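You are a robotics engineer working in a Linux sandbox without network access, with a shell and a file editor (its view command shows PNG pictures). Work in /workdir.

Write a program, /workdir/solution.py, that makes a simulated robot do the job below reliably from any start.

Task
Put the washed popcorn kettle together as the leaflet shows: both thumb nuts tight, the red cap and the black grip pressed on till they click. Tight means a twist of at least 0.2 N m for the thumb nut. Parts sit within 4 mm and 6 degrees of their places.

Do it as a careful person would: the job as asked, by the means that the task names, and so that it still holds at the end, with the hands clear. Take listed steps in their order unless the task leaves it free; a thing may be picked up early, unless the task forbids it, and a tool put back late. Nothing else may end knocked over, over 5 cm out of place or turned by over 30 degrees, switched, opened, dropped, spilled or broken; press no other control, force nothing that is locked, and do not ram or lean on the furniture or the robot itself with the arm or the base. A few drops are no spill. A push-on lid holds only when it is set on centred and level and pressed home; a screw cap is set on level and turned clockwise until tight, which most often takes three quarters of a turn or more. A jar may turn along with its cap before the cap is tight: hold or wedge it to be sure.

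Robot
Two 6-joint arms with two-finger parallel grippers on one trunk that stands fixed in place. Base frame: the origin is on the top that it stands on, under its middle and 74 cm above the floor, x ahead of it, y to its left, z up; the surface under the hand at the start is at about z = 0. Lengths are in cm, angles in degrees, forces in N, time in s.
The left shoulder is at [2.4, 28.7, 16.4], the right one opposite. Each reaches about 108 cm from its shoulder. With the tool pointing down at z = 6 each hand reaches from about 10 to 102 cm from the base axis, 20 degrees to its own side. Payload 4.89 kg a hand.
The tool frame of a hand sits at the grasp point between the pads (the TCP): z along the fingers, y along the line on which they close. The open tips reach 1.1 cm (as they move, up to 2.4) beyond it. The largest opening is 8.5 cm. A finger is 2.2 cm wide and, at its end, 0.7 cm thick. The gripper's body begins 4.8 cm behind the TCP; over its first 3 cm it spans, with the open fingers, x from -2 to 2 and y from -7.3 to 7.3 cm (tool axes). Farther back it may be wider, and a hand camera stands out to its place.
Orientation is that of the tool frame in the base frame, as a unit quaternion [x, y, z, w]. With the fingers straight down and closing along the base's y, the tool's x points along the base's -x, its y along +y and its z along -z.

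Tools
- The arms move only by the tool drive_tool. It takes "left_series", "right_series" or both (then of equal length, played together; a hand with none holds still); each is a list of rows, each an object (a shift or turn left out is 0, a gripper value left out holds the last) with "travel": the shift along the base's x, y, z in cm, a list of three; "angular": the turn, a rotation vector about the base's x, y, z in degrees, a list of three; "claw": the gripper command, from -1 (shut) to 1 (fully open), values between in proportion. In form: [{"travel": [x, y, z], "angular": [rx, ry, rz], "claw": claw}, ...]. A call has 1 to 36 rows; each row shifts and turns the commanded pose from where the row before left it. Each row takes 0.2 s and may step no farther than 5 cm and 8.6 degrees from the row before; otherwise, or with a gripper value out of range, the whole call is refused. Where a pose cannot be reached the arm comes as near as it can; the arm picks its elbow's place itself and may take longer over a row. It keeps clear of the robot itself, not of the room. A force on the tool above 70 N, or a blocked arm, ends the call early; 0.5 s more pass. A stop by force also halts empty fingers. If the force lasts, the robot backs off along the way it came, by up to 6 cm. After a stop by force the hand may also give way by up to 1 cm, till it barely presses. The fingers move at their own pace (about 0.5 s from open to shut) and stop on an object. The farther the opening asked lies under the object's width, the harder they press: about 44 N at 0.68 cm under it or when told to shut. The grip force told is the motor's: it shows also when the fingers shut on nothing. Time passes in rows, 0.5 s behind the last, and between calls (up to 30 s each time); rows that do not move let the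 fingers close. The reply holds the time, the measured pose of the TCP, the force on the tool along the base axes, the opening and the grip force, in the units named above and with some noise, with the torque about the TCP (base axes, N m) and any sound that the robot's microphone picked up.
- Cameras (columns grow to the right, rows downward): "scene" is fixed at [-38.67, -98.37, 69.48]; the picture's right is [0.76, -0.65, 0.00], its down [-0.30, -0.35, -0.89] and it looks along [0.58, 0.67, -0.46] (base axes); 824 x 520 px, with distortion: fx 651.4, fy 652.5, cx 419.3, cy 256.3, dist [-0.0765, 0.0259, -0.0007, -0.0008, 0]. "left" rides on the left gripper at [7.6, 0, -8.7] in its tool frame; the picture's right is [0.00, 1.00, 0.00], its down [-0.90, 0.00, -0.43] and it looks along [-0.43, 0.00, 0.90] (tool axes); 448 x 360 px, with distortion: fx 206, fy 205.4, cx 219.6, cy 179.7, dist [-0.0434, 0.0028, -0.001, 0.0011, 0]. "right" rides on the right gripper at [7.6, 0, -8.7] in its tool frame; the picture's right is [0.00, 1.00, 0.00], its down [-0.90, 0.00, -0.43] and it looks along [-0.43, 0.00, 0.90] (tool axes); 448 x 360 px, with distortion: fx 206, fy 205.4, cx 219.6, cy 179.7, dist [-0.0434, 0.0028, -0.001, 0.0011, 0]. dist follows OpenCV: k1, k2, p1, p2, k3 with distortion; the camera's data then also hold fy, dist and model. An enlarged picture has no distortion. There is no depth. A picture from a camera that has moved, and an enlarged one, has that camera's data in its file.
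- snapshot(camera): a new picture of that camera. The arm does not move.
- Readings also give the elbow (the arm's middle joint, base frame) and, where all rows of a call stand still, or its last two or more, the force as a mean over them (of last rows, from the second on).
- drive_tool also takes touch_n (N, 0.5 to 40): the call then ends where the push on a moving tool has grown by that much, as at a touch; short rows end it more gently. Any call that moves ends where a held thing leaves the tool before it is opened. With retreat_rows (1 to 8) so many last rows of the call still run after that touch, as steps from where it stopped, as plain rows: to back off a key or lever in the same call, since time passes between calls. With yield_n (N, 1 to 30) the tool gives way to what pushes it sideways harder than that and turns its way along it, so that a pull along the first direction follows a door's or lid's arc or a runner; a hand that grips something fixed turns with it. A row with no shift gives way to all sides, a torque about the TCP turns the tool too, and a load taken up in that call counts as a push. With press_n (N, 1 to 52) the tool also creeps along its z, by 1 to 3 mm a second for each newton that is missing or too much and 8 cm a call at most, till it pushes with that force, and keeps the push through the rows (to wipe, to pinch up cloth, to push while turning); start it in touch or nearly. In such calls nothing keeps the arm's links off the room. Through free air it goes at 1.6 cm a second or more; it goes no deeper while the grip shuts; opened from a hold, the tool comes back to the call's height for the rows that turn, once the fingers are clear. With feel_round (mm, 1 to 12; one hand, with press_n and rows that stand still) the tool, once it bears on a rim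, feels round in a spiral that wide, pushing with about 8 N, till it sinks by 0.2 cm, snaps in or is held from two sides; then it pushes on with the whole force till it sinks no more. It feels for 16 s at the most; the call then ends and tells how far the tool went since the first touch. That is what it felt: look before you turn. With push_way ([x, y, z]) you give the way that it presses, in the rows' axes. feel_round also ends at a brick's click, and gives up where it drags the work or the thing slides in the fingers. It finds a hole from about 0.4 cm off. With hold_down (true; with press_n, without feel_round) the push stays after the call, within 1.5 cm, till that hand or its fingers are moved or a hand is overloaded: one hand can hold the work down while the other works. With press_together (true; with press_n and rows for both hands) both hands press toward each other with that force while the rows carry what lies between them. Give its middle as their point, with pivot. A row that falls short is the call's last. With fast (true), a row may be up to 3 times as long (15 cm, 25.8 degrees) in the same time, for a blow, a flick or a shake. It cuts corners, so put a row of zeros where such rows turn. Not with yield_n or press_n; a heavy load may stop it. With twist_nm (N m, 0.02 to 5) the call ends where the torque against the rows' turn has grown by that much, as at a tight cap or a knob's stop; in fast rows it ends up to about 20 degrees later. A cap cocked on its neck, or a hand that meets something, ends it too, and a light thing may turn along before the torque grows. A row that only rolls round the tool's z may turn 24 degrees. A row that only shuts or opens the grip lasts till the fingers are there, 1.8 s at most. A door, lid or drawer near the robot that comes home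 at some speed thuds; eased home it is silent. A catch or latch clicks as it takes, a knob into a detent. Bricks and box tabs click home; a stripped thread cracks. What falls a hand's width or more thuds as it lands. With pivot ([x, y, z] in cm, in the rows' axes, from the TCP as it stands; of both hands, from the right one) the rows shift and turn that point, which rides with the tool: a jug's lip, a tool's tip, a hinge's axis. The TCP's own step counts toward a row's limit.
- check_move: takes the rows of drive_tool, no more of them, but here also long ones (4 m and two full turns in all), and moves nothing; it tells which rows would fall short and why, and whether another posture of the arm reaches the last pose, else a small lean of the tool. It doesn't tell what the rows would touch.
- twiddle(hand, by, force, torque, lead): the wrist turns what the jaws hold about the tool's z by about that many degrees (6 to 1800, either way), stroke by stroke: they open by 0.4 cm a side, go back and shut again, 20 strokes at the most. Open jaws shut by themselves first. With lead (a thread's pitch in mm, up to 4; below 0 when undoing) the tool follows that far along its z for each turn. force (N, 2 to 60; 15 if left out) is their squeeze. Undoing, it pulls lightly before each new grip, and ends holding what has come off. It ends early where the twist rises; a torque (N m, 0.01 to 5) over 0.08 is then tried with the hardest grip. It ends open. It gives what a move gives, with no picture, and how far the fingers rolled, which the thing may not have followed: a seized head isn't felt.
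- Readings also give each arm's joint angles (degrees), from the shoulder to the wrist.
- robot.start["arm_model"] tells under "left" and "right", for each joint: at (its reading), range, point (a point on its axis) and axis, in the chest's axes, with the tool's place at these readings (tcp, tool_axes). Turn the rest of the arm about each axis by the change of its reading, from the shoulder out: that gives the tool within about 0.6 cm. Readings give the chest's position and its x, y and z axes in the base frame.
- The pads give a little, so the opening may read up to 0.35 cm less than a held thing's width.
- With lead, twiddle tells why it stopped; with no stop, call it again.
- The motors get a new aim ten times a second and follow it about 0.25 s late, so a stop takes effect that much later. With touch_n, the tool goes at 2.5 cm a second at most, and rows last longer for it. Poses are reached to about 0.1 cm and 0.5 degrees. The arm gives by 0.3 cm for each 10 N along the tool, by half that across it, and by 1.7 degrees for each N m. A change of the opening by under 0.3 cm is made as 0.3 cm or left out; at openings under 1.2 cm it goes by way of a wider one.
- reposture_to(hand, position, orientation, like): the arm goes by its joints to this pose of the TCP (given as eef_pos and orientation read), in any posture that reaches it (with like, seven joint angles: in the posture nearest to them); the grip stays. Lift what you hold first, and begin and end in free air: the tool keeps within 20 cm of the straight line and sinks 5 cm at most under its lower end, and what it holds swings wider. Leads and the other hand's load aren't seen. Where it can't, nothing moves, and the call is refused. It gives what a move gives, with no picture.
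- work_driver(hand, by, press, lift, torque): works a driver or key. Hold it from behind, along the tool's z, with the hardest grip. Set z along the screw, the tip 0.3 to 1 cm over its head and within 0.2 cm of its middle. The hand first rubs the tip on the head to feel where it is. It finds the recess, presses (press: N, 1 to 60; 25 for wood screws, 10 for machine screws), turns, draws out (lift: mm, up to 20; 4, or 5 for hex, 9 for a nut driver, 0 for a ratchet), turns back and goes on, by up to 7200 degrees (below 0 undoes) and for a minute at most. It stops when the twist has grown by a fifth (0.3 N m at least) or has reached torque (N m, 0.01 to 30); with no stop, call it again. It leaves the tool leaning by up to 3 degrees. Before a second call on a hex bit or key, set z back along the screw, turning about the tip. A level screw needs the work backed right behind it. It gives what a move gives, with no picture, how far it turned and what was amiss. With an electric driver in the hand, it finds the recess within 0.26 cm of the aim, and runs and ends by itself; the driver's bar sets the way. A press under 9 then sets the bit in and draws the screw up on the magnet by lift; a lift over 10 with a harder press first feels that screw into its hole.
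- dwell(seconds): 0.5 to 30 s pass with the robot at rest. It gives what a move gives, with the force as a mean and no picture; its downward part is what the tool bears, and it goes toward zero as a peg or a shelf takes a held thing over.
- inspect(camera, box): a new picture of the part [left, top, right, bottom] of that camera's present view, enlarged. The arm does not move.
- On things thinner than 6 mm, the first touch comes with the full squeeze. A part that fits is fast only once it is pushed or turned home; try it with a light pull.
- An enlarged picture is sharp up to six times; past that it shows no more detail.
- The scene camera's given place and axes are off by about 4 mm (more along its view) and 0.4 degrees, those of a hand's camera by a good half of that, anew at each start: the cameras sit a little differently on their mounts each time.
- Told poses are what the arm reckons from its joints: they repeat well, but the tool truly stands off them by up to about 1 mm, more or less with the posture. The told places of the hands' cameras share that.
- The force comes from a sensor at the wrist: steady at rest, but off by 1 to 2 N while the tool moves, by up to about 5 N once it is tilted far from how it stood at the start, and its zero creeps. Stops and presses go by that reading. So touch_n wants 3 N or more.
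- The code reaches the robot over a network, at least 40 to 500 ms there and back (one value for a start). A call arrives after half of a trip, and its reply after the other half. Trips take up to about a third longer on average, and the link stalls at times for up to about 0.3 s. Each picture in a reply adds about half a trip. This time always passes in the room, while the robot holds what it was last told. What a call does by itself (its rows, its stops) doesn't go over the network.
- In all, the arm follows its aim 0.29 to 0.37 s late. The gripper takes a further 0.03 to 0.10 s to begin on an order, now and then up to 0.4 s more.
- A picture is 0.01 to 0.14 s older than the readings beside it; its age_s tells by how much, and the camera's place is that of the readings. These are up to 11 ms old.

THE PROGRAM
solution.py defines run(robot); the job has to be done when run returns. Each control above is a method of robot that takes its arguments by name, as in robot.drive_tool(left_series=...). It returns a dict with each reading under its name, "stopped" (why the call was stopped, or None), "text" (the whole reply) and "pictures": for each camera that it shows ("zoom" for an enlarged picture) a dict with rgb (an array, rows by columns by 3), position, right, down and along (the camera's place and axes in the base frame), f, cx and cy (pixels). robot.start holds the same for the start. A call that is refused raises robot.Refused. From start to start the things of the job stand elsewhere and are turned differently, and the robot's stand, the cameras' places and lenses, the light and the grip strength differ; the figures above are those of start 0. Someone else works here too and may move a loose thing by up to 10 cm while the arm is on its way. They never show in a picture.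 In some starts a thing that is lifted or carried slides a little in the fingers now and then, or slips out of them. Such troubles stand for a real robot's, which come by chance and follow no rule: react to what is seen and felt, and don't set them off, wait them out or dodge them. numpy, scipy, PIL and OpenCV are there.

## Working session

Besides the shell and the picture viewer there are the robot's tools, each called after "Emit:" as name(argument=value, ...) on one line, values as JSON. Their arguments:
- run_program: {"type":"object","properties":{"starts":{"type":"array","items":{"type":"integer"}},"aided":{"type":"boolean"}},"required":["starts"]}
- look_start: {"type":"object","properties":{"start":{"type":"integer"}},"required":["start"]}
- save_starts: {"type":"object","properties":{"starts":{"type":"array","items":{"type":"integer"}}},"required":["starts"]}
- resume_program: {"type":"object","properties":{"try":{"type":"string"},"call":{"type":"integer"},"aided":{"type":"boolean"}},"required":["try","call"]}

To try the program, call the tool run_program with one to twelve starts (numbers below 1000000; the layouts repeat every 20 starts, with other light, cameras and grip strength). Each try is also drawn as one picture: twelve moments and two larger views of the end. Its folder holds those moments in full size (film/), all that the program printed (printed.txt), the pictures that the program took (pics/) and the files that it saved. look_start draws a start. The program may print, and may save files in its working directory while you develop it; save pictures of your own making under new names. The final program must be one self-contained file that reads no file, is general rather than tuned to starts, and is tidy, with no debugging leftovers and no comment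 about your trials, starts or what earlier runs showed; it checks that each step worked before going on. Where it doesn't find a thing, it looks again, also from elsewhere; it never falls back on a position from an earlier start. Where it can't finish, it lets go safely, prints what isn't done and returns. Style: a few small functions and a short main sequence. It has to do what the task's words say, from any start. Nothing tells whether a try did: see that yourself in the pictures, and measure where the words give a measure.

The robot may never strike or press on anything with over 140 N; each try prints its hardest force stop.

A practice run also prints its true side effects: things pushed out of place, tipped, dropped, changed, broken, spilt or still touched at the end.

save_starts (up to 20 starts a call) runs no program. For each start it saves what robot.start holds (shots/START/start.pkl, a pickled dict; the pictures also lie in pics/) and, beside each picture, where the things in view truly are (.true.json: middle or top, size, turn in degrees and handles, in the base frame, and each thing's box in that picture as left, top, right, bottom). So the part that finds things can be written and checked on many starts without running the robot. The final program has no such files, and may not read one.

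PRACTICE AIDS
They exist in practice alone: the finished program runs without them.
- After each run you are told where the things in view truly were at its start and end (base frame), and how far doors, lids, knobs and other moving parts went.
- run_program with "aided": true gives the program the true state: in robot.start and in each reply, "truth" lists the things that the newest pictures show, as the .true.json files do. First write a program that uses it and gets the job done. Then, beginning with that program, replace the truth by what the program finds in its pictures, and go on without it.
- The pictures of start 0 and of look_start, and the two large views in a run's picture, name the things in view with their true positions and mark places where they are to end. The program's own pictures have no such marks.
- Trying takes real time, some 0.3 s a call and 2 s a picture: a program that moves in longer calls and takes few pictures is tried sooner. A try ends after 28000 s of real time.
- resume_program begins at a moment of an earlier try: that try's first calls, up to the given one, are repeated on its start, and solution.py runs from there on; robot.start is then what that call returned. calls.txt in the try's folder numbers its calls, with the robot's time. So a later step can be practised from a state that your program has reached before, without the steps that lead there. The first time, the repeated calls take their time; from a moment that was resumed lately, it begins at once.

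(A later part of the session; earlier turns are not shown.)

Emit:
run_program(starts=[93,94,95,96,97,98,100,110], aided=true)

```text
start 93: the program ran to its end; ended at 1399 s after 731 calls; force stops 0; side effects: pk bush is still touched; picture: runs/028_start93/film.png
truly, at the start (base frame, cm): inner pot middle [62.8, 13.2, 4.1], turned 111.0 degrees; stirrer middle [29.2, -31.1, 6.3], turned -75.0 degrees; crossbar middle [45.5, -34.0, 1.7], turned -90.0 degrees; spacer middle [37.9, -57.7, 0.8], turned -49.0 degrees; half lid middle [10.0, 17.2, 1.5], turned 79.0 degrees; spacer middle [27.5, -43.7, 0.8], turned -39.0 degrees; half lid middle [34.8, 16.9, 1.5], turned -57.0 degrees; shaft bush middle [14.0, -48.5, 0.7], turned 65.0 degrees; drive gear middle [41.7, 32.0, 0.8], turned 136.0 degrees; thumb nut middle [45.2, -54.5, 0.8], turned 155.0 degrees; shaft cap middle [21.4, -49.5, 0.9], turned -13.0 degrees; handle grip middle [20.3, 23.3, 1.3], turned -6.0 degrees; kettle shell middle [32.2, -7.0, 6.2], turned -90.0 degrees; pod stand leaflet middle [88.6, 22.0, 13.3], turned 90.0 degrees
truly, at the end (base frame, cm): inner pot middle [34.9, -7.1, 6.3], turned 82.0 degrees; stirrer middle [34.9, -7.1, 8.8], turned 179.0 degrees; crossbar middle [34.9, -7.0, 10.8], turned 89.0 degrees; half lid middle [30.0, -7.0, 11.2], turned -91.0 degrees; spacer middle [34.8, -17.5, 9.8], turned -128.0 degrees; half lid middle [39.9, -7.1, 11.2], turned 89.0 degrees; shaft bush middle [35.2, -7.8, 20.0], turned -6.0 degrees; drive gear middle [41.7, 32.0, 0.8], turned 136.0 degrees; thumb nut middle [34.8, -17.5, 11.8], turned -85.0 degrees; thumb nut middle [35.0, 3.3, 11.8], turned -166.0 degrees; shaft cap middle [21.4, -49.5, 0.9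], turned -13.0 degrees; handle grip middle [20.3, 23.3, 1.3], turned -6.0 degrees; kettle shell middle [32.1, -7.0, 6.2], turned -90.0 degrees; wooden rest middle [45.5, -34.0, 0.7], turned -90.0 degrees; kettle leaflet middle [62.1, -29.3, 13.3], turned -95.0 degrees
 1206     sink 0.32 [35.53 -9.13 17.96] F [-1.6, -0.6, 0.6] calls 2
594 1216     sink 0.36 [35.34 -8.89 18.  ] F [-1.4, -0.5, 0.3] calls 2
601 1225     sink 0.37 [35.85 -8.92 18.01] F [-1.0, -0.6, 0.5] calls 2
608 1234     sink -0.05 [35.37 -8.56 17.59] F [-2.0, 0.5, 0.2] calls 2
608 1234   thread 4.0 hop [-0.12  0.21  0.  ]
612 1240     sink 3.13 [35.35 -8.49 16.87] F [-2.6, 4.6, -1.4] calls 4
612 1240   lower False part-seat [-0.15  0.4   2.54]
616 1243    free 0.83 w 1.64 [-0.1   0.06  0.04  1.46  4.86 -0.  ]
616 1243   SLID [-0.1   0.06  0.06  1.46  4.86 -0.01] w 1.64
619 1246    free 0.89 w 1.64 [-0.02 -0.02 -0.01  0.82  1.29  0.  ]
619 1246   firm  w 1.64
625 1256     sink 0.39 [35.47 -8.67 18.13] F [-0.8, -0.4, 0.5] calls 2
632 1265     sink 0.39 [35.34 -8.69 18.13] F [-0.7, -0.3, 0.4] calls 2
639 1275     sink 0.40 [35.59 -8.71 18.14] F [-0.7, -0.7, 0.4] calls 2
646 1284     sink 0.39 [35.3  -8.62 18.13] F [-1.2, -0.6, 0.8] calls 2
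650 1290     sink 0.38 [35.41 -8.83 18.12] F [-1.2, 0.0, 0.2] calls 2
655 1296     sink 0.36 [35.5 -8.6 18.1] F [-1.0, -0.5, 0.1] calls 2
659 1302     sink 0.38 [35.47 -8.82 18.12] F [-1.2, -0.2, 0.0] calls 2
666 1311     sink 0.39 [35.23 -8.6  18.13] F [-1.2, -0.5, 0.5] calls 2
670 1317     sink 0.38 [35.21 -8.9  18.12] F [-1.4, -0.5, 0.1] calls 2
674 1322     sink 0.38 [35.6  -8.57 18.12] F [-0.8, -0.5, 0.9] calls 2
681 1332     sink 0.39 [35.61 -8.81 18.13] F [-0.8, -0.4, 0.5] calls 2
685 1337     sink 0.37 [35.45 -8.53 18.11] F [-0.5, -0.5, 0.5] calls 2
690 1344     sink 0.38 [35.48 -8.91 18.12] F [-0.8, -0.1, 0.4] calls 2
697 1354     sink 0.38 [35.23 -8.65 18.12] F [-1.6, -0.2, 0.3] calls 2
702 1360     sink 0.40 [35.66 -8.73 18.14] F [-1.3, -0.1, 0.3] calls 2
709 1370     sink 0.29 [35.19 -8.5  18.03] F [-0.2, 0.0, 0.4] calls 2
716 1380     sink 0.36 [35.36 -8.89 18.1 ] F [-0.7, -0.2, 0.4] calls 2
721 1386     sink 0.38 [35.55 -8.51 18.12] F [-0.8, 0.1, 0.5] calls 2
728 1396     sink 0.35 [35.54 -8.92 18.09] F [-0.9, -0.2, -0.3] calls 2
728 1396   thread 4.0 hop None
728 1396   lower False part-seat [ 0.15 -0.19  3.65]
shaft bush: it does not go onto its seat
729 1397   >> put_back
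729 1397   ! put_back Trouble the shaft bush can't be put back
729 1397   ! fit_on Trouble the shaft bush can't be put back
Stopped: the shaft bush can't be put back. Not done: shaft bush, drive gear, black grip, red cap.
729 1397   >> put_back
729 1397   ! put_back Trouble the shaft bush can't be put back
731 1399 END real 2142 cpu 42

start 94: the program ran to its end; ended at 1182 s after 609 calls; force stops 0; side effects: none; picture: runs/028_start94/film.png
truly, at the start (base frame, cm): inner pot middle [49.9, 8.7, 4.1], turned -83.0 degrees; stirrer middle [26.2, -31.2, 6.3], turned 87.0 degrees; crossbar middle [43.4, -32.9, 1.7], turned -89.0 degrees; spacer middle [14.8, -27.7, 0.8], turned -39.0 degrees; half lid middle [10.3, 26.6, 1.5], turned -102.0 degrees; spacer middle [26.5, -53.3, 0.8], turned 118.0 degrees; half lid middle [23.5, 20.4, 1.5], turned -80.0 degrees; shaft bush middle [25.5, -44.9, 0.7], turned 0.0 degrees; drive gear middle [31.6, 36.1, 0.8], turned 98.0 degrees; thumb nut middle [32.6, -47.4, 0.8], turned 146.0 degrees; thumb nut middle [9.0, -14.5, 0.8], turned -143.0 degrees; shaft cap middle [31.2, -42.8, 0.9], turned 79.0 degrees; handle grip middle [48.2, 29.1, 1.3], turned 7.0 degrees; pod stand leaflet middle [83.6, 22.0, 13.3], turned 90.0 degrees; kettle shell middle [27.2, -7.0, 6.2], turned -90.0 degrees
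truly, at the end (base frame, cm): inner pot middle [30.0, -7.1, 6.3], turned -113.0 degrees; stirrer middle [30.0, -7.1, 8.8], turned -1.0 degrees; crossbar middle [30.0, -7.0, 10.8], turned 89.0 degrees; spacer middle [29.9, -17.4, 9.8], turned -143.0 degrees; half lid middle [25.1, -6.9, 11.2], turned -91.0 degrees; half lid middle [34.8, -7.1, 11.2], turned 90.0 degrees; drive gear middle [30.0, -7.1, 13.3], turned 179.0 degrees; thumb nut middle [30.1, 3.4, 11.8], turned 61.0 degrees; thumb nut middle [29.9, -17.4, 11.8], turned 150.0 degrees; shaft cap middle [30.0, -7.1, 15.0], turned -12.0 degrees; handle grip middle [17.0, -6.9, 10.3], turned -61.0 degrees
  HEARD snap
550 1086   press 28 [16.93, -6.83, 16.18] [-5.1, -5.5, 27.8] [-0.27, 0.12, 0.02]
551 1089   press_home black grip True
551 1089 ===== red cap [ 31.1 -42.8] real 1583
555 1096    see r shaft 0.97 at [29.91 -7.13  2.5 ] yaw -1.2 tilt 0 n 109 d [ 0.   -0.02] -1.2 
559 1102    see r red cap 0.97 at [ 31.11 -42.75   0.  ] yaw -0.5 tilt 0 n 96 d [0.03 0.01] 0.0 true-c [ 0.1 -0.   0.1] yaw 79.0 tilt 0
559 1102    see r red cap 0.97 at [ 31.11 -42.75   0.  ] yaw -0.5 tilt 0 n 96 d [0.03 0.01] 0.0 true-c [ 0.1 -0.   0.1] yaw 79.0 tilt 0
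559 1102    see r red cap 0.39 at [ 30.23 -43.23   1.  ] yaw -150.8 tilt 90 n 127 d [-1.7  -0.47] -150.3 
559 1102    see r red cap 0.62 at [ 31.08 -42.77   1.7 ] yaw 179.5 tilt 180 n 96 d [-0.   -0.01] 0.0 true-c [ 0.1 -0.   0. ] yaw 79.0 tilt 0
563 1109   ! take Trouble the fingers did not get it
red cap: the fingers did not get it
567 1115    see r shaft 0.95 at [29.91 -7.14  2.5 ] yaw -1.7 tilt 0 n 109 d [ 0.01 -0.02] -1.7 
571 1121    see r red cap 0.99 at [ 31.14 -42.75   0.  ] yaw -0.5 tilt 0 n 76 d [ 0.03 -0.  ] -0.0 true-c [ 0.1 -0.   0.1] yaw 79.0 tilt 0
571 1121    see r red cap 0.99 at [ 31.14 -42.75   0.  ] yaw -0.5 tilt 0 n 76 d [ 0.03 -0.  ] -0.0 true-c [ 0.1 -0.   0.1] yaw 79.0 tilt 0
571 1121    see r red cap 0.41 at [ 30.4 -42.5   1. ] yaw 165.0 tilt 90 n 70 d [-1.57  0.25] 165.5 
571 1121    see r red cap 0.53 at [ 31.11 -42.77   1.7 ] yaw 179.5 tilt 180 n 76 d [-0.01 -0.02] 0.0 true-c [ 0.1 -0.   0. ] yaw 79.0 tilt 0
579 1132    shut 0.96 w 1.96 [ 0.08 -0.07  0.    0.    0.    0.  ]
579 1132    free 0.96 w 1.96 [ 0.01  0.01 -0.02  0.2  -0.28  0.  ]
580 1133   took right lean 15/15 hold [-0.39 -0.02  2.94] w 1.96
583 1139    free 1.00 w 1.96 [ 0.    0.05  0.01 -0.1  -0.11 -0.  ]
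583 1139   firm  w 1.96
588 1146     sink -0.07 [30.21 -7.4  17.37] F [-1.1, -0.3, 1.0] calls 1
588 1146   thread 0.85 hop [0. 0. 0.]
590 1149     sink 0.64 [30.25 -7.4  17.23] F [-0.9, -1.1, 1.8] calls 2
590 1149   lower True part-seat [0.02 0.01 0.04]
593 1152    see r red cap 0.97 at [29.91 -7.13 14.25] yaw -1.7 tilt 0 n 76 d [0.   0.01] -0.0 true-c [0.1 0.  0. ] yaw -12.0 tilt 0
602 1166     sink 0.98 [29.91 -7.05 18.35] F [-1.3, -0.2, 2.1] calls 2
603 1168   press 16 [29.93, -7.04, 18.31] [-3.9, -2.1, 15.7] [-0.04, -0.11, 0.03]
604 1171   HEARD snap
604 1171   press 20 [29.93, -7.06, 18.22] [-4.6, -2.9, 19.3] [-0.01, -0.03, 0.02]
605 1174   press_home red cap True
The kettle is put together.
609 1182 END real 1710 cpu 45

start 95: the program ran to its end; ended at 1147 s after 617 calls; force stops 0; side effects: none; picture: runs/028_start95/film.png
truly, at the start (base frame, cm): inner pot middle [51.5, 27.2, 4.1], turned -155.0 degrees; stirrer middle [30.6, -25.8, 6.3], turned -85.0 degrees; crossbar middle [47.0, -24.3, 1.7], turned -85.0 degrees; spacer middle [36.7, -47.6, 0.8], turned 105.0 degrees; half lid middle [24.0, 32.4, 1.5], turned 100.0 degrees; spacer middle [8.1, -6.5, 0.8], turned 89.0 degrees; half lid middle [10.2, 22.5, 1.5], turned -109.0 degrees; shaft bush middle [40.5, -36.8, 0.7], turned -31.0 degrees; drive gear middle [44.7, 43.6, 0.8], turned 93.0 degrees; thumb nut middle [15.2, -33.5, 0.8], turned -155.0 degrees; thumb nut middle [33.9, -38.3, 0.8], turned 34.0 degrees; handle grip middle [27.6, 54.3, 1.3], turned -104.0 degrees; kettle leaflet middle [63.8, -26.7, 13.3], turned -90.0 degrees; wooden rest middle [47.0, -24.3, 0.7], turned -85.0 degrees; pod stand leaflet middle [88.6, 32.0, 13.3], turned 90.0 degrees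; kettle shell middle [32.2, 3.0, 6.2], turned -90.0 degrees
truly, at the end (base frame, cm): inner pot middle [35.0, 2.9, 6.3], turned -110.0 degrees; stirrer middle [35.0, 2.9, 8.8], turned -90.0 degrees; crossbar middle [34.9, 2.9, 10.8], turned -90.0 degrees; half lid middle [30.0, 2.9, 11.2], turned -90.0 degrees; spacer middle [35.0, -7.5, 9.8], turned 55.0 degrees; half lid middle [39.8, 2.9, 11.2], turned 90.0 degrees; shaft bush middle [35.0, 2.9, 11.8], turned -128.0 degrees; drive gear middle [35.0, 2.9, 13.3], turned 90.0 degrees; thumb nut middle [34.9, -7.4, 11.8], turned 47.0 degrees; thumb nut middle [35.0, 13.4, 11.8], turned -63.0 degrees; shaft cap middle [35.0, 2.9, 15.0], turned -159.0 degrees; handle grip middle [22.0, 3.0, 10.3], turned 45.0 degrees
real 1593
557 1050    see l shaft 0.95 at [35.06  2.95  2.5 ] yaw 0.2 tilt 0 n 109 d [-0.13 -0.13] 0.7 
562 1060    see l red cap 0.90 at [  5.93 -19.15   0.  ] yaw -0.5 tilt 0 n 108 d [ 0.05 -0.15] -0.0 true-c [-0.1  0.1  0.1] yaw 171.0 tilt 0
562 1060    see l red cap 0.90 at [  5.93 -19.15   0.  ] yaw -0.5 tilt 0 n 108 d [ 0.05 -0.15] -0.0 true-c [-0.1  0.1  0.1] yaw 171.0 tilt 0
562 1060    see l red cap 0.54 at [  5.5  -19.45   1.  ] yaw -145.6 tilt 90 n 101 d [-1.23 -0.43] -145.1 true-c [-0.4 -0.1 -0.1] yaw 171.0 tilt 0
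562 1060    see l red cap 0.62 at [  6.08 -19.07   1.7 ] yaw 179.5 tilt 180 n 112 d [ 0.19 -0.06] 0.0 true-c [-0.3 -0.   0. ] yaw 171.0 tilt 0
566 1068   ! take Trouble the fingers did not get it
red cap: the fingers did not get it
571 1078    see l shaft 0.95 at [35.06  2.95  2.5 ] yaw 0.3 tilt 0 n 109 d [-0.13 -0.13] 0.8 
575 1088    see l red cap 0.93 at [  5.92 -19.14   0.  ] yaw -0.5 tilt 0 n 113 d [-0.01  0.01] 0.0 true-c [-0.1  0.   0.1] yaw 171.0 tilt 0
575 1088    see l red cap 0.93 at [  5.92 -19.14   0.  ] yaw -0.5 tilt 0 n 113 d [-0.01  0.01] 0.0 true-c [-0.1  0.   0.1] yaw 171.0 tilt 0
575 1088    see l red cap 0.54 at [  5.56 -19.55   1.  ] yaw -131.1 tilt 90 n 100 d [-1.23 -0.39] -130.6 true-c [-0.3 -0.2 -0.1] yaw 171.0 tilt 0
575 1088    see l red cap 0.62 at [  6.03 -19.03   1.7 ] yaw 179.5 tilt 180 n 113 d [0.09 0.13] 0.0 true-c [-0.2 -0.1  0. ] yaw 171.0 tilt 0
583 1098    shut 0.85 w 1.95 [0.04 0.01 0.   0.   0.   0.  ]
583 1098    free 0.86 w 1.95 [-0.07 -0.08 -0.07 -0.71  0.39 -0.  ]
584 1099   took left lean 14/14 hold [ 0.34 -0.01  2.95] w 1.95
587 1103    free 0.92 w 1.95 [-0.02 -0.06  0.   -0.09 -0.01 -0.  ]
587 1103   firm  w 1.95
595 1114     sink 0.04 [35.19  3.35 17.48] F [-0.6, -1.2, 0.4] calls 3
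595 1114   thread 0.85 hop [0. 0. 0.]
597 1116     sink 0.60 [35.19  3.33 17.19] F [-0.3, -0.6, 1.6] calls 2
597 1116   lower True part-seat [ 0.02 -0.01 -0.  ]
600 1119    see l red cap 0.91 at [35.1   2.92 14.25] yaw 0.3 tilt 0 n 112 d [ 0.04 -0.03] 0.0 true-c [-0.1 -0.   0. ] yaw -159.0 tilt 0
609 1132     sink 0.94 [35.09  2.9  18.31] F [-0.5, -0.6, 2.3] calls 2
610 1134   press 16 [35.05, 2.87, 18.29] [-3.0, 0.9, 15.9] [0.19, -0.02, -0.01]
611 1136   press 20 [35.06, 2.86, 18.28] [-3.7, 2.1, 19.0] [0.19, 0.05, -0.02]
612 1139   HEARD snap
612 1139   press 24 [35.03, 2.86, 18.19] [-4.7, 2.3, 23.4] [0.21, 0.1, -0.01]
613 1141   press_home red cap True
The kettle is put together.
617 1146 END real 1736 cpu 49

start 96: the program ran to its end; ended at 1307 s after 1146 calls; force stops 0; side effects: none; picture: runs/028_start96/film.png
truly, at the start (base frame, cm): inner pot middle [50.9, 29.6, 4.1], turned -98.0 degrees; stirrer middle [31.1, -22.8, 6.3], turned 64.0 degrees; crossbar middle [45.5, -24.0, 1.7], turned -90.0 degrees; spacer middle [6.9, -22.7, 0.8], turned -30.0 degrees; half lid middle [9.4, 15.3, 1.5], turned 35.0 degrees; spacer middle [42.6, -39.6, 0.8], turned 40.0 degrees; half lid middle [32.3, 26.3, 1.5], turned -84.0 degrees; shaft bush middle [36.4, -41.4, 0.7], turned 170.0 degrees; drive gear middle [22.7, 44.7, 0.8], turned -16.0 degrees; thumb nut middle [50.6, -42.3, 0.8], turned 136.0 degrees; thumb nut middle [49.7, -49.5, 0.8], turned 130.0 degrees; shaft cap middle [10.4, -14.5, 0.9], turned 4.0 degrees; handle grip middle [32.3, 40.7, 1.3], turned 165.0 degrees; pod stand leaflet middle [88.6, 32.0, 13.3], turned 90.0 degrees; kettle leaflet middle [64.2, -25.0, 13.3], turned -88.0 degrees; wooden rest middle [45.5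, -24.0, 0.7], turned -90.0 degrees
truly, at the end (base frame, cm): inner pot middle [35.0, 3.0, 6.3], turned -98.0 degrees; stirrer middle [35.0, 3.0, 8.8], turned 89.0 degrees; crossbar middle [34.9, 3.0, 10.8], turned -91.0 degrees; spacer middle [34.9, -7.5, 9.8], turned 169.0 degrees; half lid middle [39.8, 2.9, 11.2], turned 90.0 degrees; spacer middle [35.0, 13.4, 9.8], turned 130.0 degrees; half lid middle [30.0, 3.0, 11.2], turned -91.0 degrees; shaft bush middle [35.0, 3.0, 11.8], turned 94.0 degrees; drive gear middle [22.7, 44.7, 0.8], turned -16.0 degrees; thumb nut middle [35.0, 13.4, 11.8], turned 174.0 degrees; thumb nut middle [34.9, -7.4, 11.8], turned 140.0 degrees; shaft cap middle [10.4, -14.5, 0.9], turned 4.0 degrees; handle grip middle [32.3, 40.7, 1.3], turned 165.0 degrees
39   check_move: right hand would fall short: row 21, 22 (row 21: the arm would meet the robot's body; short by 1.0 cm and 1.0 degrees; no clear posture reaches the last pose from here; it does with the tool turned by
1134  939   ! travel NoWay the right arm has no free way
1135  939   check_move: right hand would fall short: row 23, 24 (row 23: the arm would meet the robot's body; short by 0.6 cm and 1.0 degrees; no clear posture reaches the last pose from here; it does with the tool turned by
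1136  939   check_move: right hand would fall short: row 23, 24 (row 23: the arm would meet the robot's body; short by 0.8 cm and 3.0 degrees; no clear posture reaches the last pose from here; it does with the tool turned by
1137  939   check_move: right hand would fall short: row 24, 25 (row 24: the arm would meet the robot's body; short by 0.5 cm and 2.0 degrees; no clear posture reaches the last pose from here; it does with the tool turned by
1138  939   check_move: right hand would fall short: row 21, 22 (row 21: the arm would meet the robot's body; short by 0.9 cm and 2.0 degrees; no clear posture reaches the last pose from here; it does with the tool turned by
1138  939   ! travel NoWay the right arm has no free way
1139  939   check_move: right hand would fall short: row 17, 18 (row 17: the arm would meet the robot's body; short by 1.2 cm and 2.0 degrees; no clear posture reaches the last pose from here; it does with the tool turned by
1140  939   check_move: right hand would fall short: row 26, 27 (row 26: the arm would meet the robot's body; short by 0.4 cm and 2.0 degrees; no clear posture reaches the last pose from here; it does with the tool turned by
1141  939   check_move: right hand would fall short: row 17, 18 (row 17: the arm would meet the robot's body; short by 1.0 cm and 5.0 degrees; no clear posture reaches the last pose from here; it does with the tool turned by
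1142  939   check_move: right hand would fall short: row 25, 26 (row 25: the arm would meet the robot's body; short by 0.8 cm and 3.0 degrees; no clear posture reaches the last pose from here; it does with the tool turned by
1142  939   ! travel NoWay the right arm has no free way
1142  939   ! take Trouble no hand gets to it
drive gear: no hand gets to it
1142  939   ! fit_on Trouble the drive gear could not be fitted
Stopped: the drive gear could not be fitted. Not done: drive gear, black grip, red cap.
1144 1305   travel r [ 38. -62.  46.] lean 0 367s
1146 1307 END real 1991 cpu 321

start 97: the program ran to its end; ended at 1178 s after 551 calls; force stops 0; side effects: none; picture: runs/028_start97/film.png
truly, at the start (base frame, cm): inner pot middle [47.6, 31.3, 4.1], turned -13.0 degrees; stirrer middle [26.1, -20.1, 6.3], turned -33.0 degrees; crossbar middle [45.5, -24.0, 1.7], turned -90.0 degrees; spacer middle [38.8, -25.7, 0.8], turned -179.0 degrees; half lid middle [8.3, 17.5, 1.5], turned 159.0 degrees; spacer middle [37.4, -40.3, 0.8], turned -51.0 degrees; half lid middle [30.4, 28.1, 1.5], turned -69.0 degrees; shaft bush middle [8.1, -0.1, 0.7], turned 141.0 degrees; thumb nut middle [27.4, -38.2, 0.8], turned -137.0 degrees; shaft cap middle [32.9, -39.4, 0.9], turned -31.0 degrees; handle grip middle [37.2, 52.1, 1.3], turned -86.0 degrees; kettle leaflet middle [63.9, -24.0, 13.3], turned -90.0 degrees; wooden rest middle [45.5, -24.0, 0.7], turned -90.0 degrees; pod stand leaflet middle [88.6, 32.0, 13.3], turned 90.0 degrees; kettle shell middle [32.2, 3.0, 6.2], turned -90.0 degrees; decaf pod carton middle [85.5, -19.0, 5.0], turned 95.0 degrees
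truly, at the end (base frame, cm): inner pot middle [35.0, 2.9, 6.3], turned -12.0 degrees; stirrer middle [35.0, 2.9, 8.8], turned 0.0 degrees; crossbar middle [34.9, 3.0, 10.8], turned -91.0 degrees; spacer middle [34.9, -7.4, 9.8], turned -104.0 degrees; half lid middle [39.8, 3.0, 11.2], turned 90.0 degrees; spacer middle [35.1, 13.4, 9.8], turned -156.0 degrees; half lid middle [30.0, 2.9, 11.2], turned -91.0 degrees; drive gear middle [18.7, 41.7, 0.8], turned 81.0 degrees; thumb nut middle [35.0, 13.4, 11.8], turned 126.0 degrees; thumb nut middle [34.9, -7.4, 11.8], turned 130.0 degrees; shaft cap middle [32.9, -39.4, 0.9], turned -31.0 degrees; handle grip middle [37.2, 52.1, 1.3], turned -86.0 degrees
106 d [-0.15  0.28] 0.0 true-c [-0.1 -0.1  0. ] yaw -19.0 tilt 0
532 1108    see r shaft bush 0.52 at [ 5.52 -1.92  0.9 ] yaw 77.1 tilt 90 n 52 d [-0.43  0.58] 77.6 true-c [-0.4  0.3 -0.2] yaw -19.0 tilt 0
536 1113    see r shaft 0.94 at [35.01  2.95  2.5 ] yaw -0.1 tilt 0 n 109 d [ 0.09 -0.05] 0.2 
536 1113   ! take Trouble no hand gets to it
shaft bush: no hand gets to it
537 1113    see r shaft 0.94 at [35.01  2.93  2.5 ] yaw -0.1 tilt 0 n 109 d [ 0.09 -0.06] 0.2 
537 1113   ! take Trouble no hand gets to it
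shaft bush: no hand gets to it
538 1113    see r shaft 0.94 at [35.01  2.93  2.5 ] yaw -0.1 tilt 0 n 109 d [ 0.09 -0.06] 0.2 
538 1113   ! take Trouble no hand gets to it
shaft bush: no hand gets to it
539 1113    see r shaft 0.95 at [35.01  2.93  2.5 ] yaw -0.1 tilt 0 n 109 d [ 0.09 -0.06] 0.2 
539 1113   ! take Trouble no hand gets to it
shaft bush: no hand gets to it
540 1113    see r shaft 0.95 at [35.01  2.93  2.5 ] yaw -0.1 tilt 0 n 109 d [ 0.1  -0.06] 0.2 
540 1113   ! take Trouble no hand gets to it
shaft bush: no hand gets to it
541 1113    see r shaft 0.95 at [35.01  2.93  2.5 ] yaw -0.2 tilt 0 n 109 d [ 0.09 -0.06] 0.1 
541 1113   ! take Trouble no hand gets to it
shaft bush: no hand gets to it
542 1113    see r shaft 0.94 at [35.01  2.93  2.5 ] yaw -0.0 tilt 0 n 109 d [ 0.09 -0.06] 0.3 
542 1113   ! take Trouble no hand gets to it
shaft bush: no hand gets to it
543 1113    see r shaft 0.95 at [35.01  2.93  2.5 ] yaw -0.1 tilt 0 n 109 d [ 0.09 -0.06] 0.2 
543 1113   ! take Trouble no hand gets to it
shaft bush: no hand gets to it
544 1113    see r shaft 0.95 at [35.01  2.93  2.5 ] yaw -0.1 tilt 0 n 109 d [ 0.09 -0.06] 0.2 
544 1113   ! take Trouble no hand gets to it
shaft bush: no hand gets to it
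545 1113    see r shaft 0.95 at [35.01  2.93  2.5 ] yaw -0.0 tilt 0 n 109 d [ 0.09 -0.06] 0.3 
545 1113   ! take Trouble no hand gets to it
shaft bush: no hand gets to it
546 1113    see r shaft 0.95 at [35.01  2.93  2.5 ] yaw -0.2 tilt 0 n 109 d [ 0.09 -0.06] 0.2 
546 1113   ! take Trouble no hand gets to it
shaft bush: no hand gets to it
547 1113    see r shaft 0.95 at [35.01  2.93  2.5 ] yaw -0.1 tilt 0 n 109 d [ 0.09 -0.06] 0.3 
547 1113   ! take Trouble no hand gets to it
shaft bush: no hand gets to it
547 1113   ! fit_on Trouble the shaft bush could not be fitted
Stopped: the shaft bush could not be fitted. Not done: shaft bush, drive gear, black grip, red cap.
549 1176   travel r [ 38. -62.  46.] lean 0 63s
551 1178 END real 1630 cpu 113

start 98: the program ran to its end; ended at 961 s after 503 calls; force stops 0; side effects: pk gear is still touched; picture: runs/028_start98/film.png
truly, at the start (base frame, cm): inner pot middle [48.9, 24.6, 4.1], turned -2.0 degrees; stirrer middle [24.1, -23.3, 6.3], turned 81.0 degrees; crossbar middle [46.9, -25.1, 1.7], turned -83.0 degrees; spacer middle [37.5, -21.6, 0.8], turned -114.0 degrees; half lid middle [14.9, 23.4, 1.5], turned -175.0 degrees; spacer middle [38.8, -15.8, 0.8], turned 163.0 degrees; half lid middle [30.3, 26.3, 1.5], turned -105.0 degrees; shaft bush middle [37.2, -41.1, 0.7], turned -92.0 degrees; thumb nut middle [38.4, -45.7, 0.8], turned -12.0 degrees; thumb nut middle [25.9, -36.9, 0.8], turned 147.0 degrees; handle grip middle [47.0, 50.3, 1.3], turned -72.0 degrees; kettle leaflet middle [63.0, -25.4, 13.3], turned -89.0 degrees; wooden rest middle [46.9, -25.1, 0.7], turned -83.0 degrees; kettle shell middle [32.2, 3.0, 6.2], turned -90.0 degrees; decaf pod carton middle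 [85.5, -19.0, 5.0], turned 95.0 degrees; lungo pod carton middle [85.5, -30.0, 5.0], turned 88.0 degrees
truly, at the end (base frame, cm): inner pot middle [35.0, 2.9, 6.3], turned 13.0 degrees; stirrer middle [35.0, 2.9, 8.8], turned 89.0 degrees; crossbar middle [35.0, 3.0, 10.8], turned 89.0 degrees; spacer middle [34.9, -7.4, 9.8], turned -68.0 degrees; half lid middle [39.8, 2.9, 11.2], turned 89.0 degrees; spacer middle [35.1, 13.4, 9.8], turned -150.0 degrees; half lid middle [30.0, 3.0, 11.2], turned -91.0 degrees; shaft bush middle [35.1, 2.9, 11.8], turned -168.0 degrees; drive gear middle [18.6, 45.2, 2.1], turned -45.0 degrees; thumb nut middle [35.0, 13.4, 11.8], turned 60.0 degrees; handle grip middle [47.0, 50.3, 1.3], turned -72.0 degrees; kettle shell middle [32.2, 3.0, 6.2], turned -90.0 degrees
ht hand would fall short: row 2 (row 2: the arm would meet the robot's body; short by 3.7 cm and 0.0 degrees; another posture of the arm reaches the last pose)
491  955   check_move: right hand would fall short: row 3 (row 3: the arm would meet the robot's body; short by 0.5 cm and 0.0 degrees; another posture of the arm reaches the last pose)
492  955   check_move: right hand would fall short: row 1, 2, 3, 4 (row 1: the arm would meet the robot's body; short by 2.6 cm and 0.0 degrees; another posture of the arm reaches the last pose)
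493  955   check_move: right hand would fall short: row 2 (row 2: the arm would meet the robot's body; short by 3.7 cm and 0.0 degrees; another posture of the arm reaches the last pose)
493  955   ! travel NoWay the right arm has no free way
494  955   check_move: right hand would fall short: row 2 (row 2: the arm would meet the robot's body; short by 4.7 cm and 0.0 degrees; another posture of the arm reaches the last pose)
495  955   check_move: right hand would fall short: row 3 (row 3: the arm would meet the robot's body; short by 0.6 cm and 0.0 degrees; another posture of the arm reaches the last pose)
496  955   check_move: right hand would fall short: row 1, 2, 3, 4 (row 1: the arm would meet the robot's body; short by 2.7 cm and 0.0 degrees; another posture of the arm reaches the last pose)
497  955   check_move: right hand would fall short: row 2 (row 2: the arm would meet the robot's body; short by 4.7 cm and 0.0 degrees; another posture of the arm reaches the last pose)
497  955   ! travel NoWay the right arm has no free way
498  955   check_move: right hand would fall short: row 1, 2 (row 1: the arm would meet the robot's body; short by 2.2 cm and 0.0 degrees; no clear posture reaches the last pose from here)
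499  955   check_move: right hand would fall short: row 5 (row 5: the arm would meet the robot's body; short by 3.4 cm and 0.0 degrees; no clear posture reaches the last pose from here)
500  955   check_move: right hand would fall short: row 1, 2, 3, 4 (row 1: the arm would meet the robot's body; short by 2.7 cm and 0.0 degrees; no clear posture reaches the last pose from here)
501  955   check_move: right hand would fall short: row 1, 2 (row 1: the arm would meet the robot's body; short by 2.2 cm and 0.0 degrees; no clear posture reaches the last pose from here)
501  955   ! travel NoWay the right arm has no free way
501  955   ! put_back Trouble the drive gear can't be put back
503  961 END real 1429 cpu 46

start 100: the program ran to its end; ended at 1229 s after 674 calls; force stops 0; side effects: none; picture: runs/028_start100/film.png
truly, at the start (base frame, cm): inner pot middle [54.0, 12.7, 4.1], turned -177.0 degrees; stirrer middle [29.0, -25.0, 6.3], turned -65.0 degrees; crossbar middle [46.3, -32.7, 1.7], turned -91.0 degrees; spacer middle [34.2, -45.7, 0.8], turned 179.0 degrees; half lid middle [21.1, 32.3, 1.5], turned -81.0 degrees; spacer middle [17.4, -18.5, 0.8], turned 4.0 degrees; half lid middle [36.2, 25.0, 1.5], turned -83.0 degrees; shaft bush middle [36.5, -39.2, 0.7], turned 169.0 degrees; drive gear middle [35.5, 45.9, 0.8], turned 143.0 degrees; thumb nut middle [26.9, -37.7, 0.8], turned -99.0 degrees; shaft cap middle [28.6, -46.0, 0.9], turned 119.0 degrees; handle grip middle [15.3, 5.6, 1.3], turned 49.0 degrees; kettle leaflet middle [62.4, -26.1, 13.3], turned -92.0 degrees; kettle shell middle [32.2, -2.0, 6.2], turned -90.0 degrees; wooden rest middle [46.3, -32.7, 0.7], turned -91.0 degrees; lungo pod carton middle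 [85.5, -35.0, 5.0], turned 88.0 degrees
truly, at the end (base frame, cm): inner pot middle [34.9, -1.9, 6.3], turned 153.0 degrees; stirrer middle [34.9, -1.9, 8.8], turned -91.0 degrees; crossbar middle [35.0, -1.9, 10.8], turned 90.0 degrees; half lid middle [30.0, -2.0, 11.2], turned -90.0 degrees; spacer middle [35.0, -12.3, 9.8], turned -11.0 degrees; half lid middle [39.9, -2.0, 11.2], turned 90.0 degrees; shaft bush middle [34.9, -1.9, 11.8], turned 92.0 degrees; drive gear middle [34.9, -1.9, 13.3], turned 179.0 degrees; thumb nut middle [35.0, 8.4, 11.8], turned 164.0 degrees; thumb nut middle [35.0, -12.4, 11.8], turned -96.0 degrees; shaft cap middle [34.9, -1.9, 15.0], turned 58.0 degrees; handle grip middle [22.0, -2.0, 10.3], turned 89.0 degrees
   took left lean 18/74 hold [ 4.69 -0.01  3.18] w 2.75
609 1127    free 0.74 w 2.75 [-0.08  0.02 -0.03  0.15  0.29  0.  ]
609 1127   firm  w 2.75
616 1136     sink 0.08 [22.45 -0.06 13.77] F [0.7, -3.0, 0.1] calls 2
616 1136   thread 2.13 hop [0. 0. 0.]
618 1139     sink 0.65 [22.46 -0.14 12.31] F [-0.1, -2.6, 1.3] calls 2
618 1139   lower True part-seat [-0.02 -0.01  0.05]
621 1142    see l black grip 0.62 at [22.   -1.69  6.9 ] yaw 0.0 tilt 0 n 145 d [0.04 0.2 ] 0.0 true-c [-0.  -0.3  0. ] yaw 89.0 tilt 0
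628 1154     sink 0.99 [22.08 -1.77 16.31] F [0.0, -0.3, 1.1] calls 2
629 1156   press 16 [22.12, -1.86, 16.3] [-0.4, 1.4, 15.1] [0.19, 0.05, 0.04]
630 1158   press 20 [22.13, -1.87, 16.3] [-0.8, 2.3, 19.9] [0.27, 0.11, 0.04]
631 1161   press 24 [22.14, -1.82, 16.27] [-0.8, 2.7, 23.0] [0.22, 0.14, 0.03]
632 1163   HEARD snap
632 1163   press 28 [22.1, -1.8, 16.17] [-3.2, 5.0, 28.4] [0.29, 0.17, 0.03]
633 1166   press_home black grip True
633 1166 ===== red cap [ 28.7 -46. ] real 1756
637 1171    see l shaft 0.92 at [34.94 -1.85  2.5 ] yaw -0.7 tilt 0 n 109 d [ 0.05 -0.08] 0.1 
643 1181    see r red cap 0.95 at [ 28.67 -45.99   0.  ] yaw -0.5 tilt 0 n 76 d [-0.03 -0.03] -0.0 true-c [-0.1 -0.   0.1] yaw 119.0 tilt 0
643 1181    see r red cap 0.95 at [ 28.67 -45.99   0.  ] yaw -0.5 tilt 0 n 76 d [-0.03 -0.03] -0.0 true-c [-0.1 -0.   0.1] yaw 119.0 tilt 0
643 1181    see r red cap 0.41 at [ 27.78 -46.31   1.  ] yaw -159.8 tilt 90 n 69 d [-1.78 -0.34] -159.3 
643 1181    see r red cap 0.50 at [ 28.64 -46.     1.7 ] yaw 179.5 tilt 180 n 76 d [-0.07 -0.04] 0.0 
648 1188    shut 0.95 w 1.98 [-0.08  0.01  0.    0.    0.    0.  ]
648 1188    free 0.95 w 1.98 [ 0.03  0.01 -0.05  0.13 -0.42  0.  ]
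649 1189   took right lean 14/14 hold [-0.27  0.02  2.94] w 1.98
652 1194    free 0.99 w 1.98 [ 0.03 -0.01 -0.03  0.13 -0.09  0.  ]
652 1194   firm  w 1.98
656 1200     sink -0.01 [35.39 -2.08 17.4 ] F [0.2, -0.9, -0.5] calls 1
656 1200   thread 0.85 hop [0. 0. 0.]
658 1202     sink 0.64 [35.38 -2.07 17.2 ] F [0.2, -1.3, 0.9] calls 2
658 1202   lower True part-seat [0.04 0.05 0.04]
661 1205    see r red cap 0.97 at [35.   -1.86 14.25] yaw -0.7 tilt 0 n 96 d [ 0.05 -0.01] 0.0 true-c [-0. -0.  0.] yaw 58.0 tilt 0
668 1216     sink 0.94 [34.99 -1.89 18.31] F [0.5, -0.6, 0.2] calls 2
669 1218   HEARD snap
669 1218   press 16 [35.03, -1.85, 18.18] [-1.4, -1.6, 16.6] [0.21, 0.02, 0.0]
670 1221   press_home red cap True
The kettle is put together.
674 1229 END real 1842 cpu 69

start 110: the program ran to its end; ended at 608 s after 365 calls; force stops 0; side effects: pk stirrer is still touched; picture: runs/028_start110/film.png
truly, at the start (base frame, cm): inner pot middle [55.3, 20.6, 4.1], turned 62.0 degrees; stirrer middle [29.6, -30.8, 6.3], turned -75.0 degrees; crossbar middle [46.5, -32.4, 1.7], turned -74.0 degrees; spacer middle [16.8, -24.4, 0.8], turned 92.0 degrees; half lid middle [10.3, 11.9, 1.5], turned 168.0 degrees; spacer middle [9.8, -31.4, 0.8], turned 27.0 degrees; half lid middle [29.6, 15.2, 1.5], turned -62.0 degrees; shaft bush middle [42.6, -60.9, 0.7], turned 167.0 degrees; drive gear middle [24.6, 35.0, 0.8], turned 49.0 degrees; thumb nut middle [26.6, -56.9, 0.8], turned -151.0 degrees; thumb nut middle [42.8, -51.6, 0.8], turned 98.0 degrees; handle grip middle [38.2, 28.4, 1.3], turned -150.0 degrees; kettle shell middle [32.2, -7.0, 6.2], turned -90.0 degrees; pod stand leaflet middle [88.6, 22.0, 13.3], turned 90.0 degrees
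truly, at the end (base frame, cm): inner pot middle [35.5, -7.1, 10.1], turned 18.0 degrees; stirrer middle [24.3, -31.8, 6.3], turned 72.0 degrees; crossbar middle [46.5, -32.4, 1.7], turned -74.0 degrees; spacer middle [16.8, -24.4, 0.8], turned 92.0 degrees; half lid middle [10.3, 11.9, 1.5], turned 168.0 degrees; spacer middle [9.8, -31.4, 0.8], turned 27.0 degrees; half lid middle [29.6, 15.2, 1.5], turned -62.0 degrees; shaft bush middle [42.6, -60.9, 0.7], turned 167.0 degrees; drive gear middle [24.6, 35.0, 0.8], turned 49.0 degrees; thumb nut middle [26.6, -56.9, 0.8], turned -151.0 degrees; thumb nut middle [42.8, -51.6, 0.8], turned 98.0 degrees; shaft cap middle [17.4, -42.8, 0.9], turned 82.0 degrees; handle grip middle [38.2, 28.4, 1.3], turned -150.0 degrees
 inner pot 0.28 at [35.61 -7.42  2.2 ] yaw -0.0 tilt 0 n 208 d [ 0.68 -0.41] 0.0 
318  529    see r inner pot 0.30 at [35.61 -6.64  2.2 ] yaw -0.0 tilt 0 n 211 d [0.67 0.37] -0.0 
321  534    see r inner pot 0.34 at [34.86 -7.81  2.2 ] yaw -0.0 tilt 0 n 208 d [-0.07 -0.8 ] -0.0 
321  534   sight inner pot False
stirrer: the inner pot is not to be seen
322  534    see r inner pot 0.33 at [34.86 -7.81  2.2 ] yaw -0.0 tilt 0 n 208 d [-0.07 -0.81] -0.0 
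325  539    see r inner pot 0.29 at [35.6  -7.42  2.2 ] yaw -0.0 tilt 0 n 209 d [ 0.66 -0.41] 0.0 
328  545    see r inner pot 0.29 at [35.61 -6.61  2.2 ] yaw -0.0 tilt 0 n 211 d [0.67 0.39] -0.0 
331  550    see r inner pot 0.34 at [34.83 -7.78  2.2 ] yaw -0.0 tilt 0 n 209 d [-0.1  -0.77] -0.0 
331  550   sight inner pot False
stirrer: the inner pot is not to be seen
332  550    see r inner pot 0.32 at [34.84 -7.77  2.2 ] yaw -0.0 tilt 0 n 210 d [-0.09 -0.76] -0.0 
335  555    see r inner pot 0.23 at [34.5  -7.05  2.2 ] yaw -0.0 tilt 0 n 220 d [-0.43 -0.04] 0.0 
338  560    see r inner pot 0.29 at [35.59 -6.59  2.2 ] yaw -0.0 tilt 0 n 211 d [0.66 0.42] -0.0 
341  566    see r inner pot 0.35 at [34.83 -7.82  2.2 ] yaw -0.0 tilt 0 n 208 d [-0.1  -0.81] 0.0 
341  566   sight inner pot False
stirrer: the inner pot is not to be seen
342  566    see r inner pot 0.34 at [34.84 -7.81  2.2 ] yaw -0.0 tilt 0 n 208 d [-0.09 -0.8 ] -0.0 
345  571    see r inner pot 0.29 at [35.6  -7.41  2.2 ] yaw -0.0 tilt 0 n 209 d [ 0.67 -0.4 ] 0.0 
348  576    see r inner pot 0.30 at [35.6  -6.62  2.2 ] yaw -0.0 tilt 0 n 211 d [0.67 0.38] -0.0 
351  582    see r inner pot 0.34 at [34.86 -7.82  2.2 ] yaw -0.0 tilt 0 n 208 d [-0.07 -0.81] -0.0 
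351  582   sight inner pot False
stirrer: the inner pot is not to be seen
352  582    see r inner pot 0.35 at [34.87 -7.81  2.2 ] yaw -0.0 tilt 0 n 208 d [-0.06 -0.8 ] -0.0 
355  587    see r inner pot 0.29 at [35.58 -7.38  2.2 ] yaw -0.0 tilt 0 n 210 d [ 0.65 -0.37] 0.0 
358  592    see r inner pot 0.30 at [35.6  -6.63  2.2 ] yaw -0.0 tilt 0 n 211 d [0.67 0.38] -0.0 
361  598    see r inner pot 0.34 at [34.86 -7.81  2.2 ] yaw -0.0 tilt 0 n 208 d [-0.07 -0.8 ] -0.0 
361  598   sight inner pot False
stirrer: the inner pot is not to be seen
361  598   ! fit_on Trouble the stirrer could not be fitted
Stopped: the stirrer could not be fitted. Not done: stirrer, spacer, spacer, crossbar, thumb nut, thumb nut, half lid, half lid, shaft bush, drive gear, black grip, red cap.
365  608 END real 635 cpu 37
```

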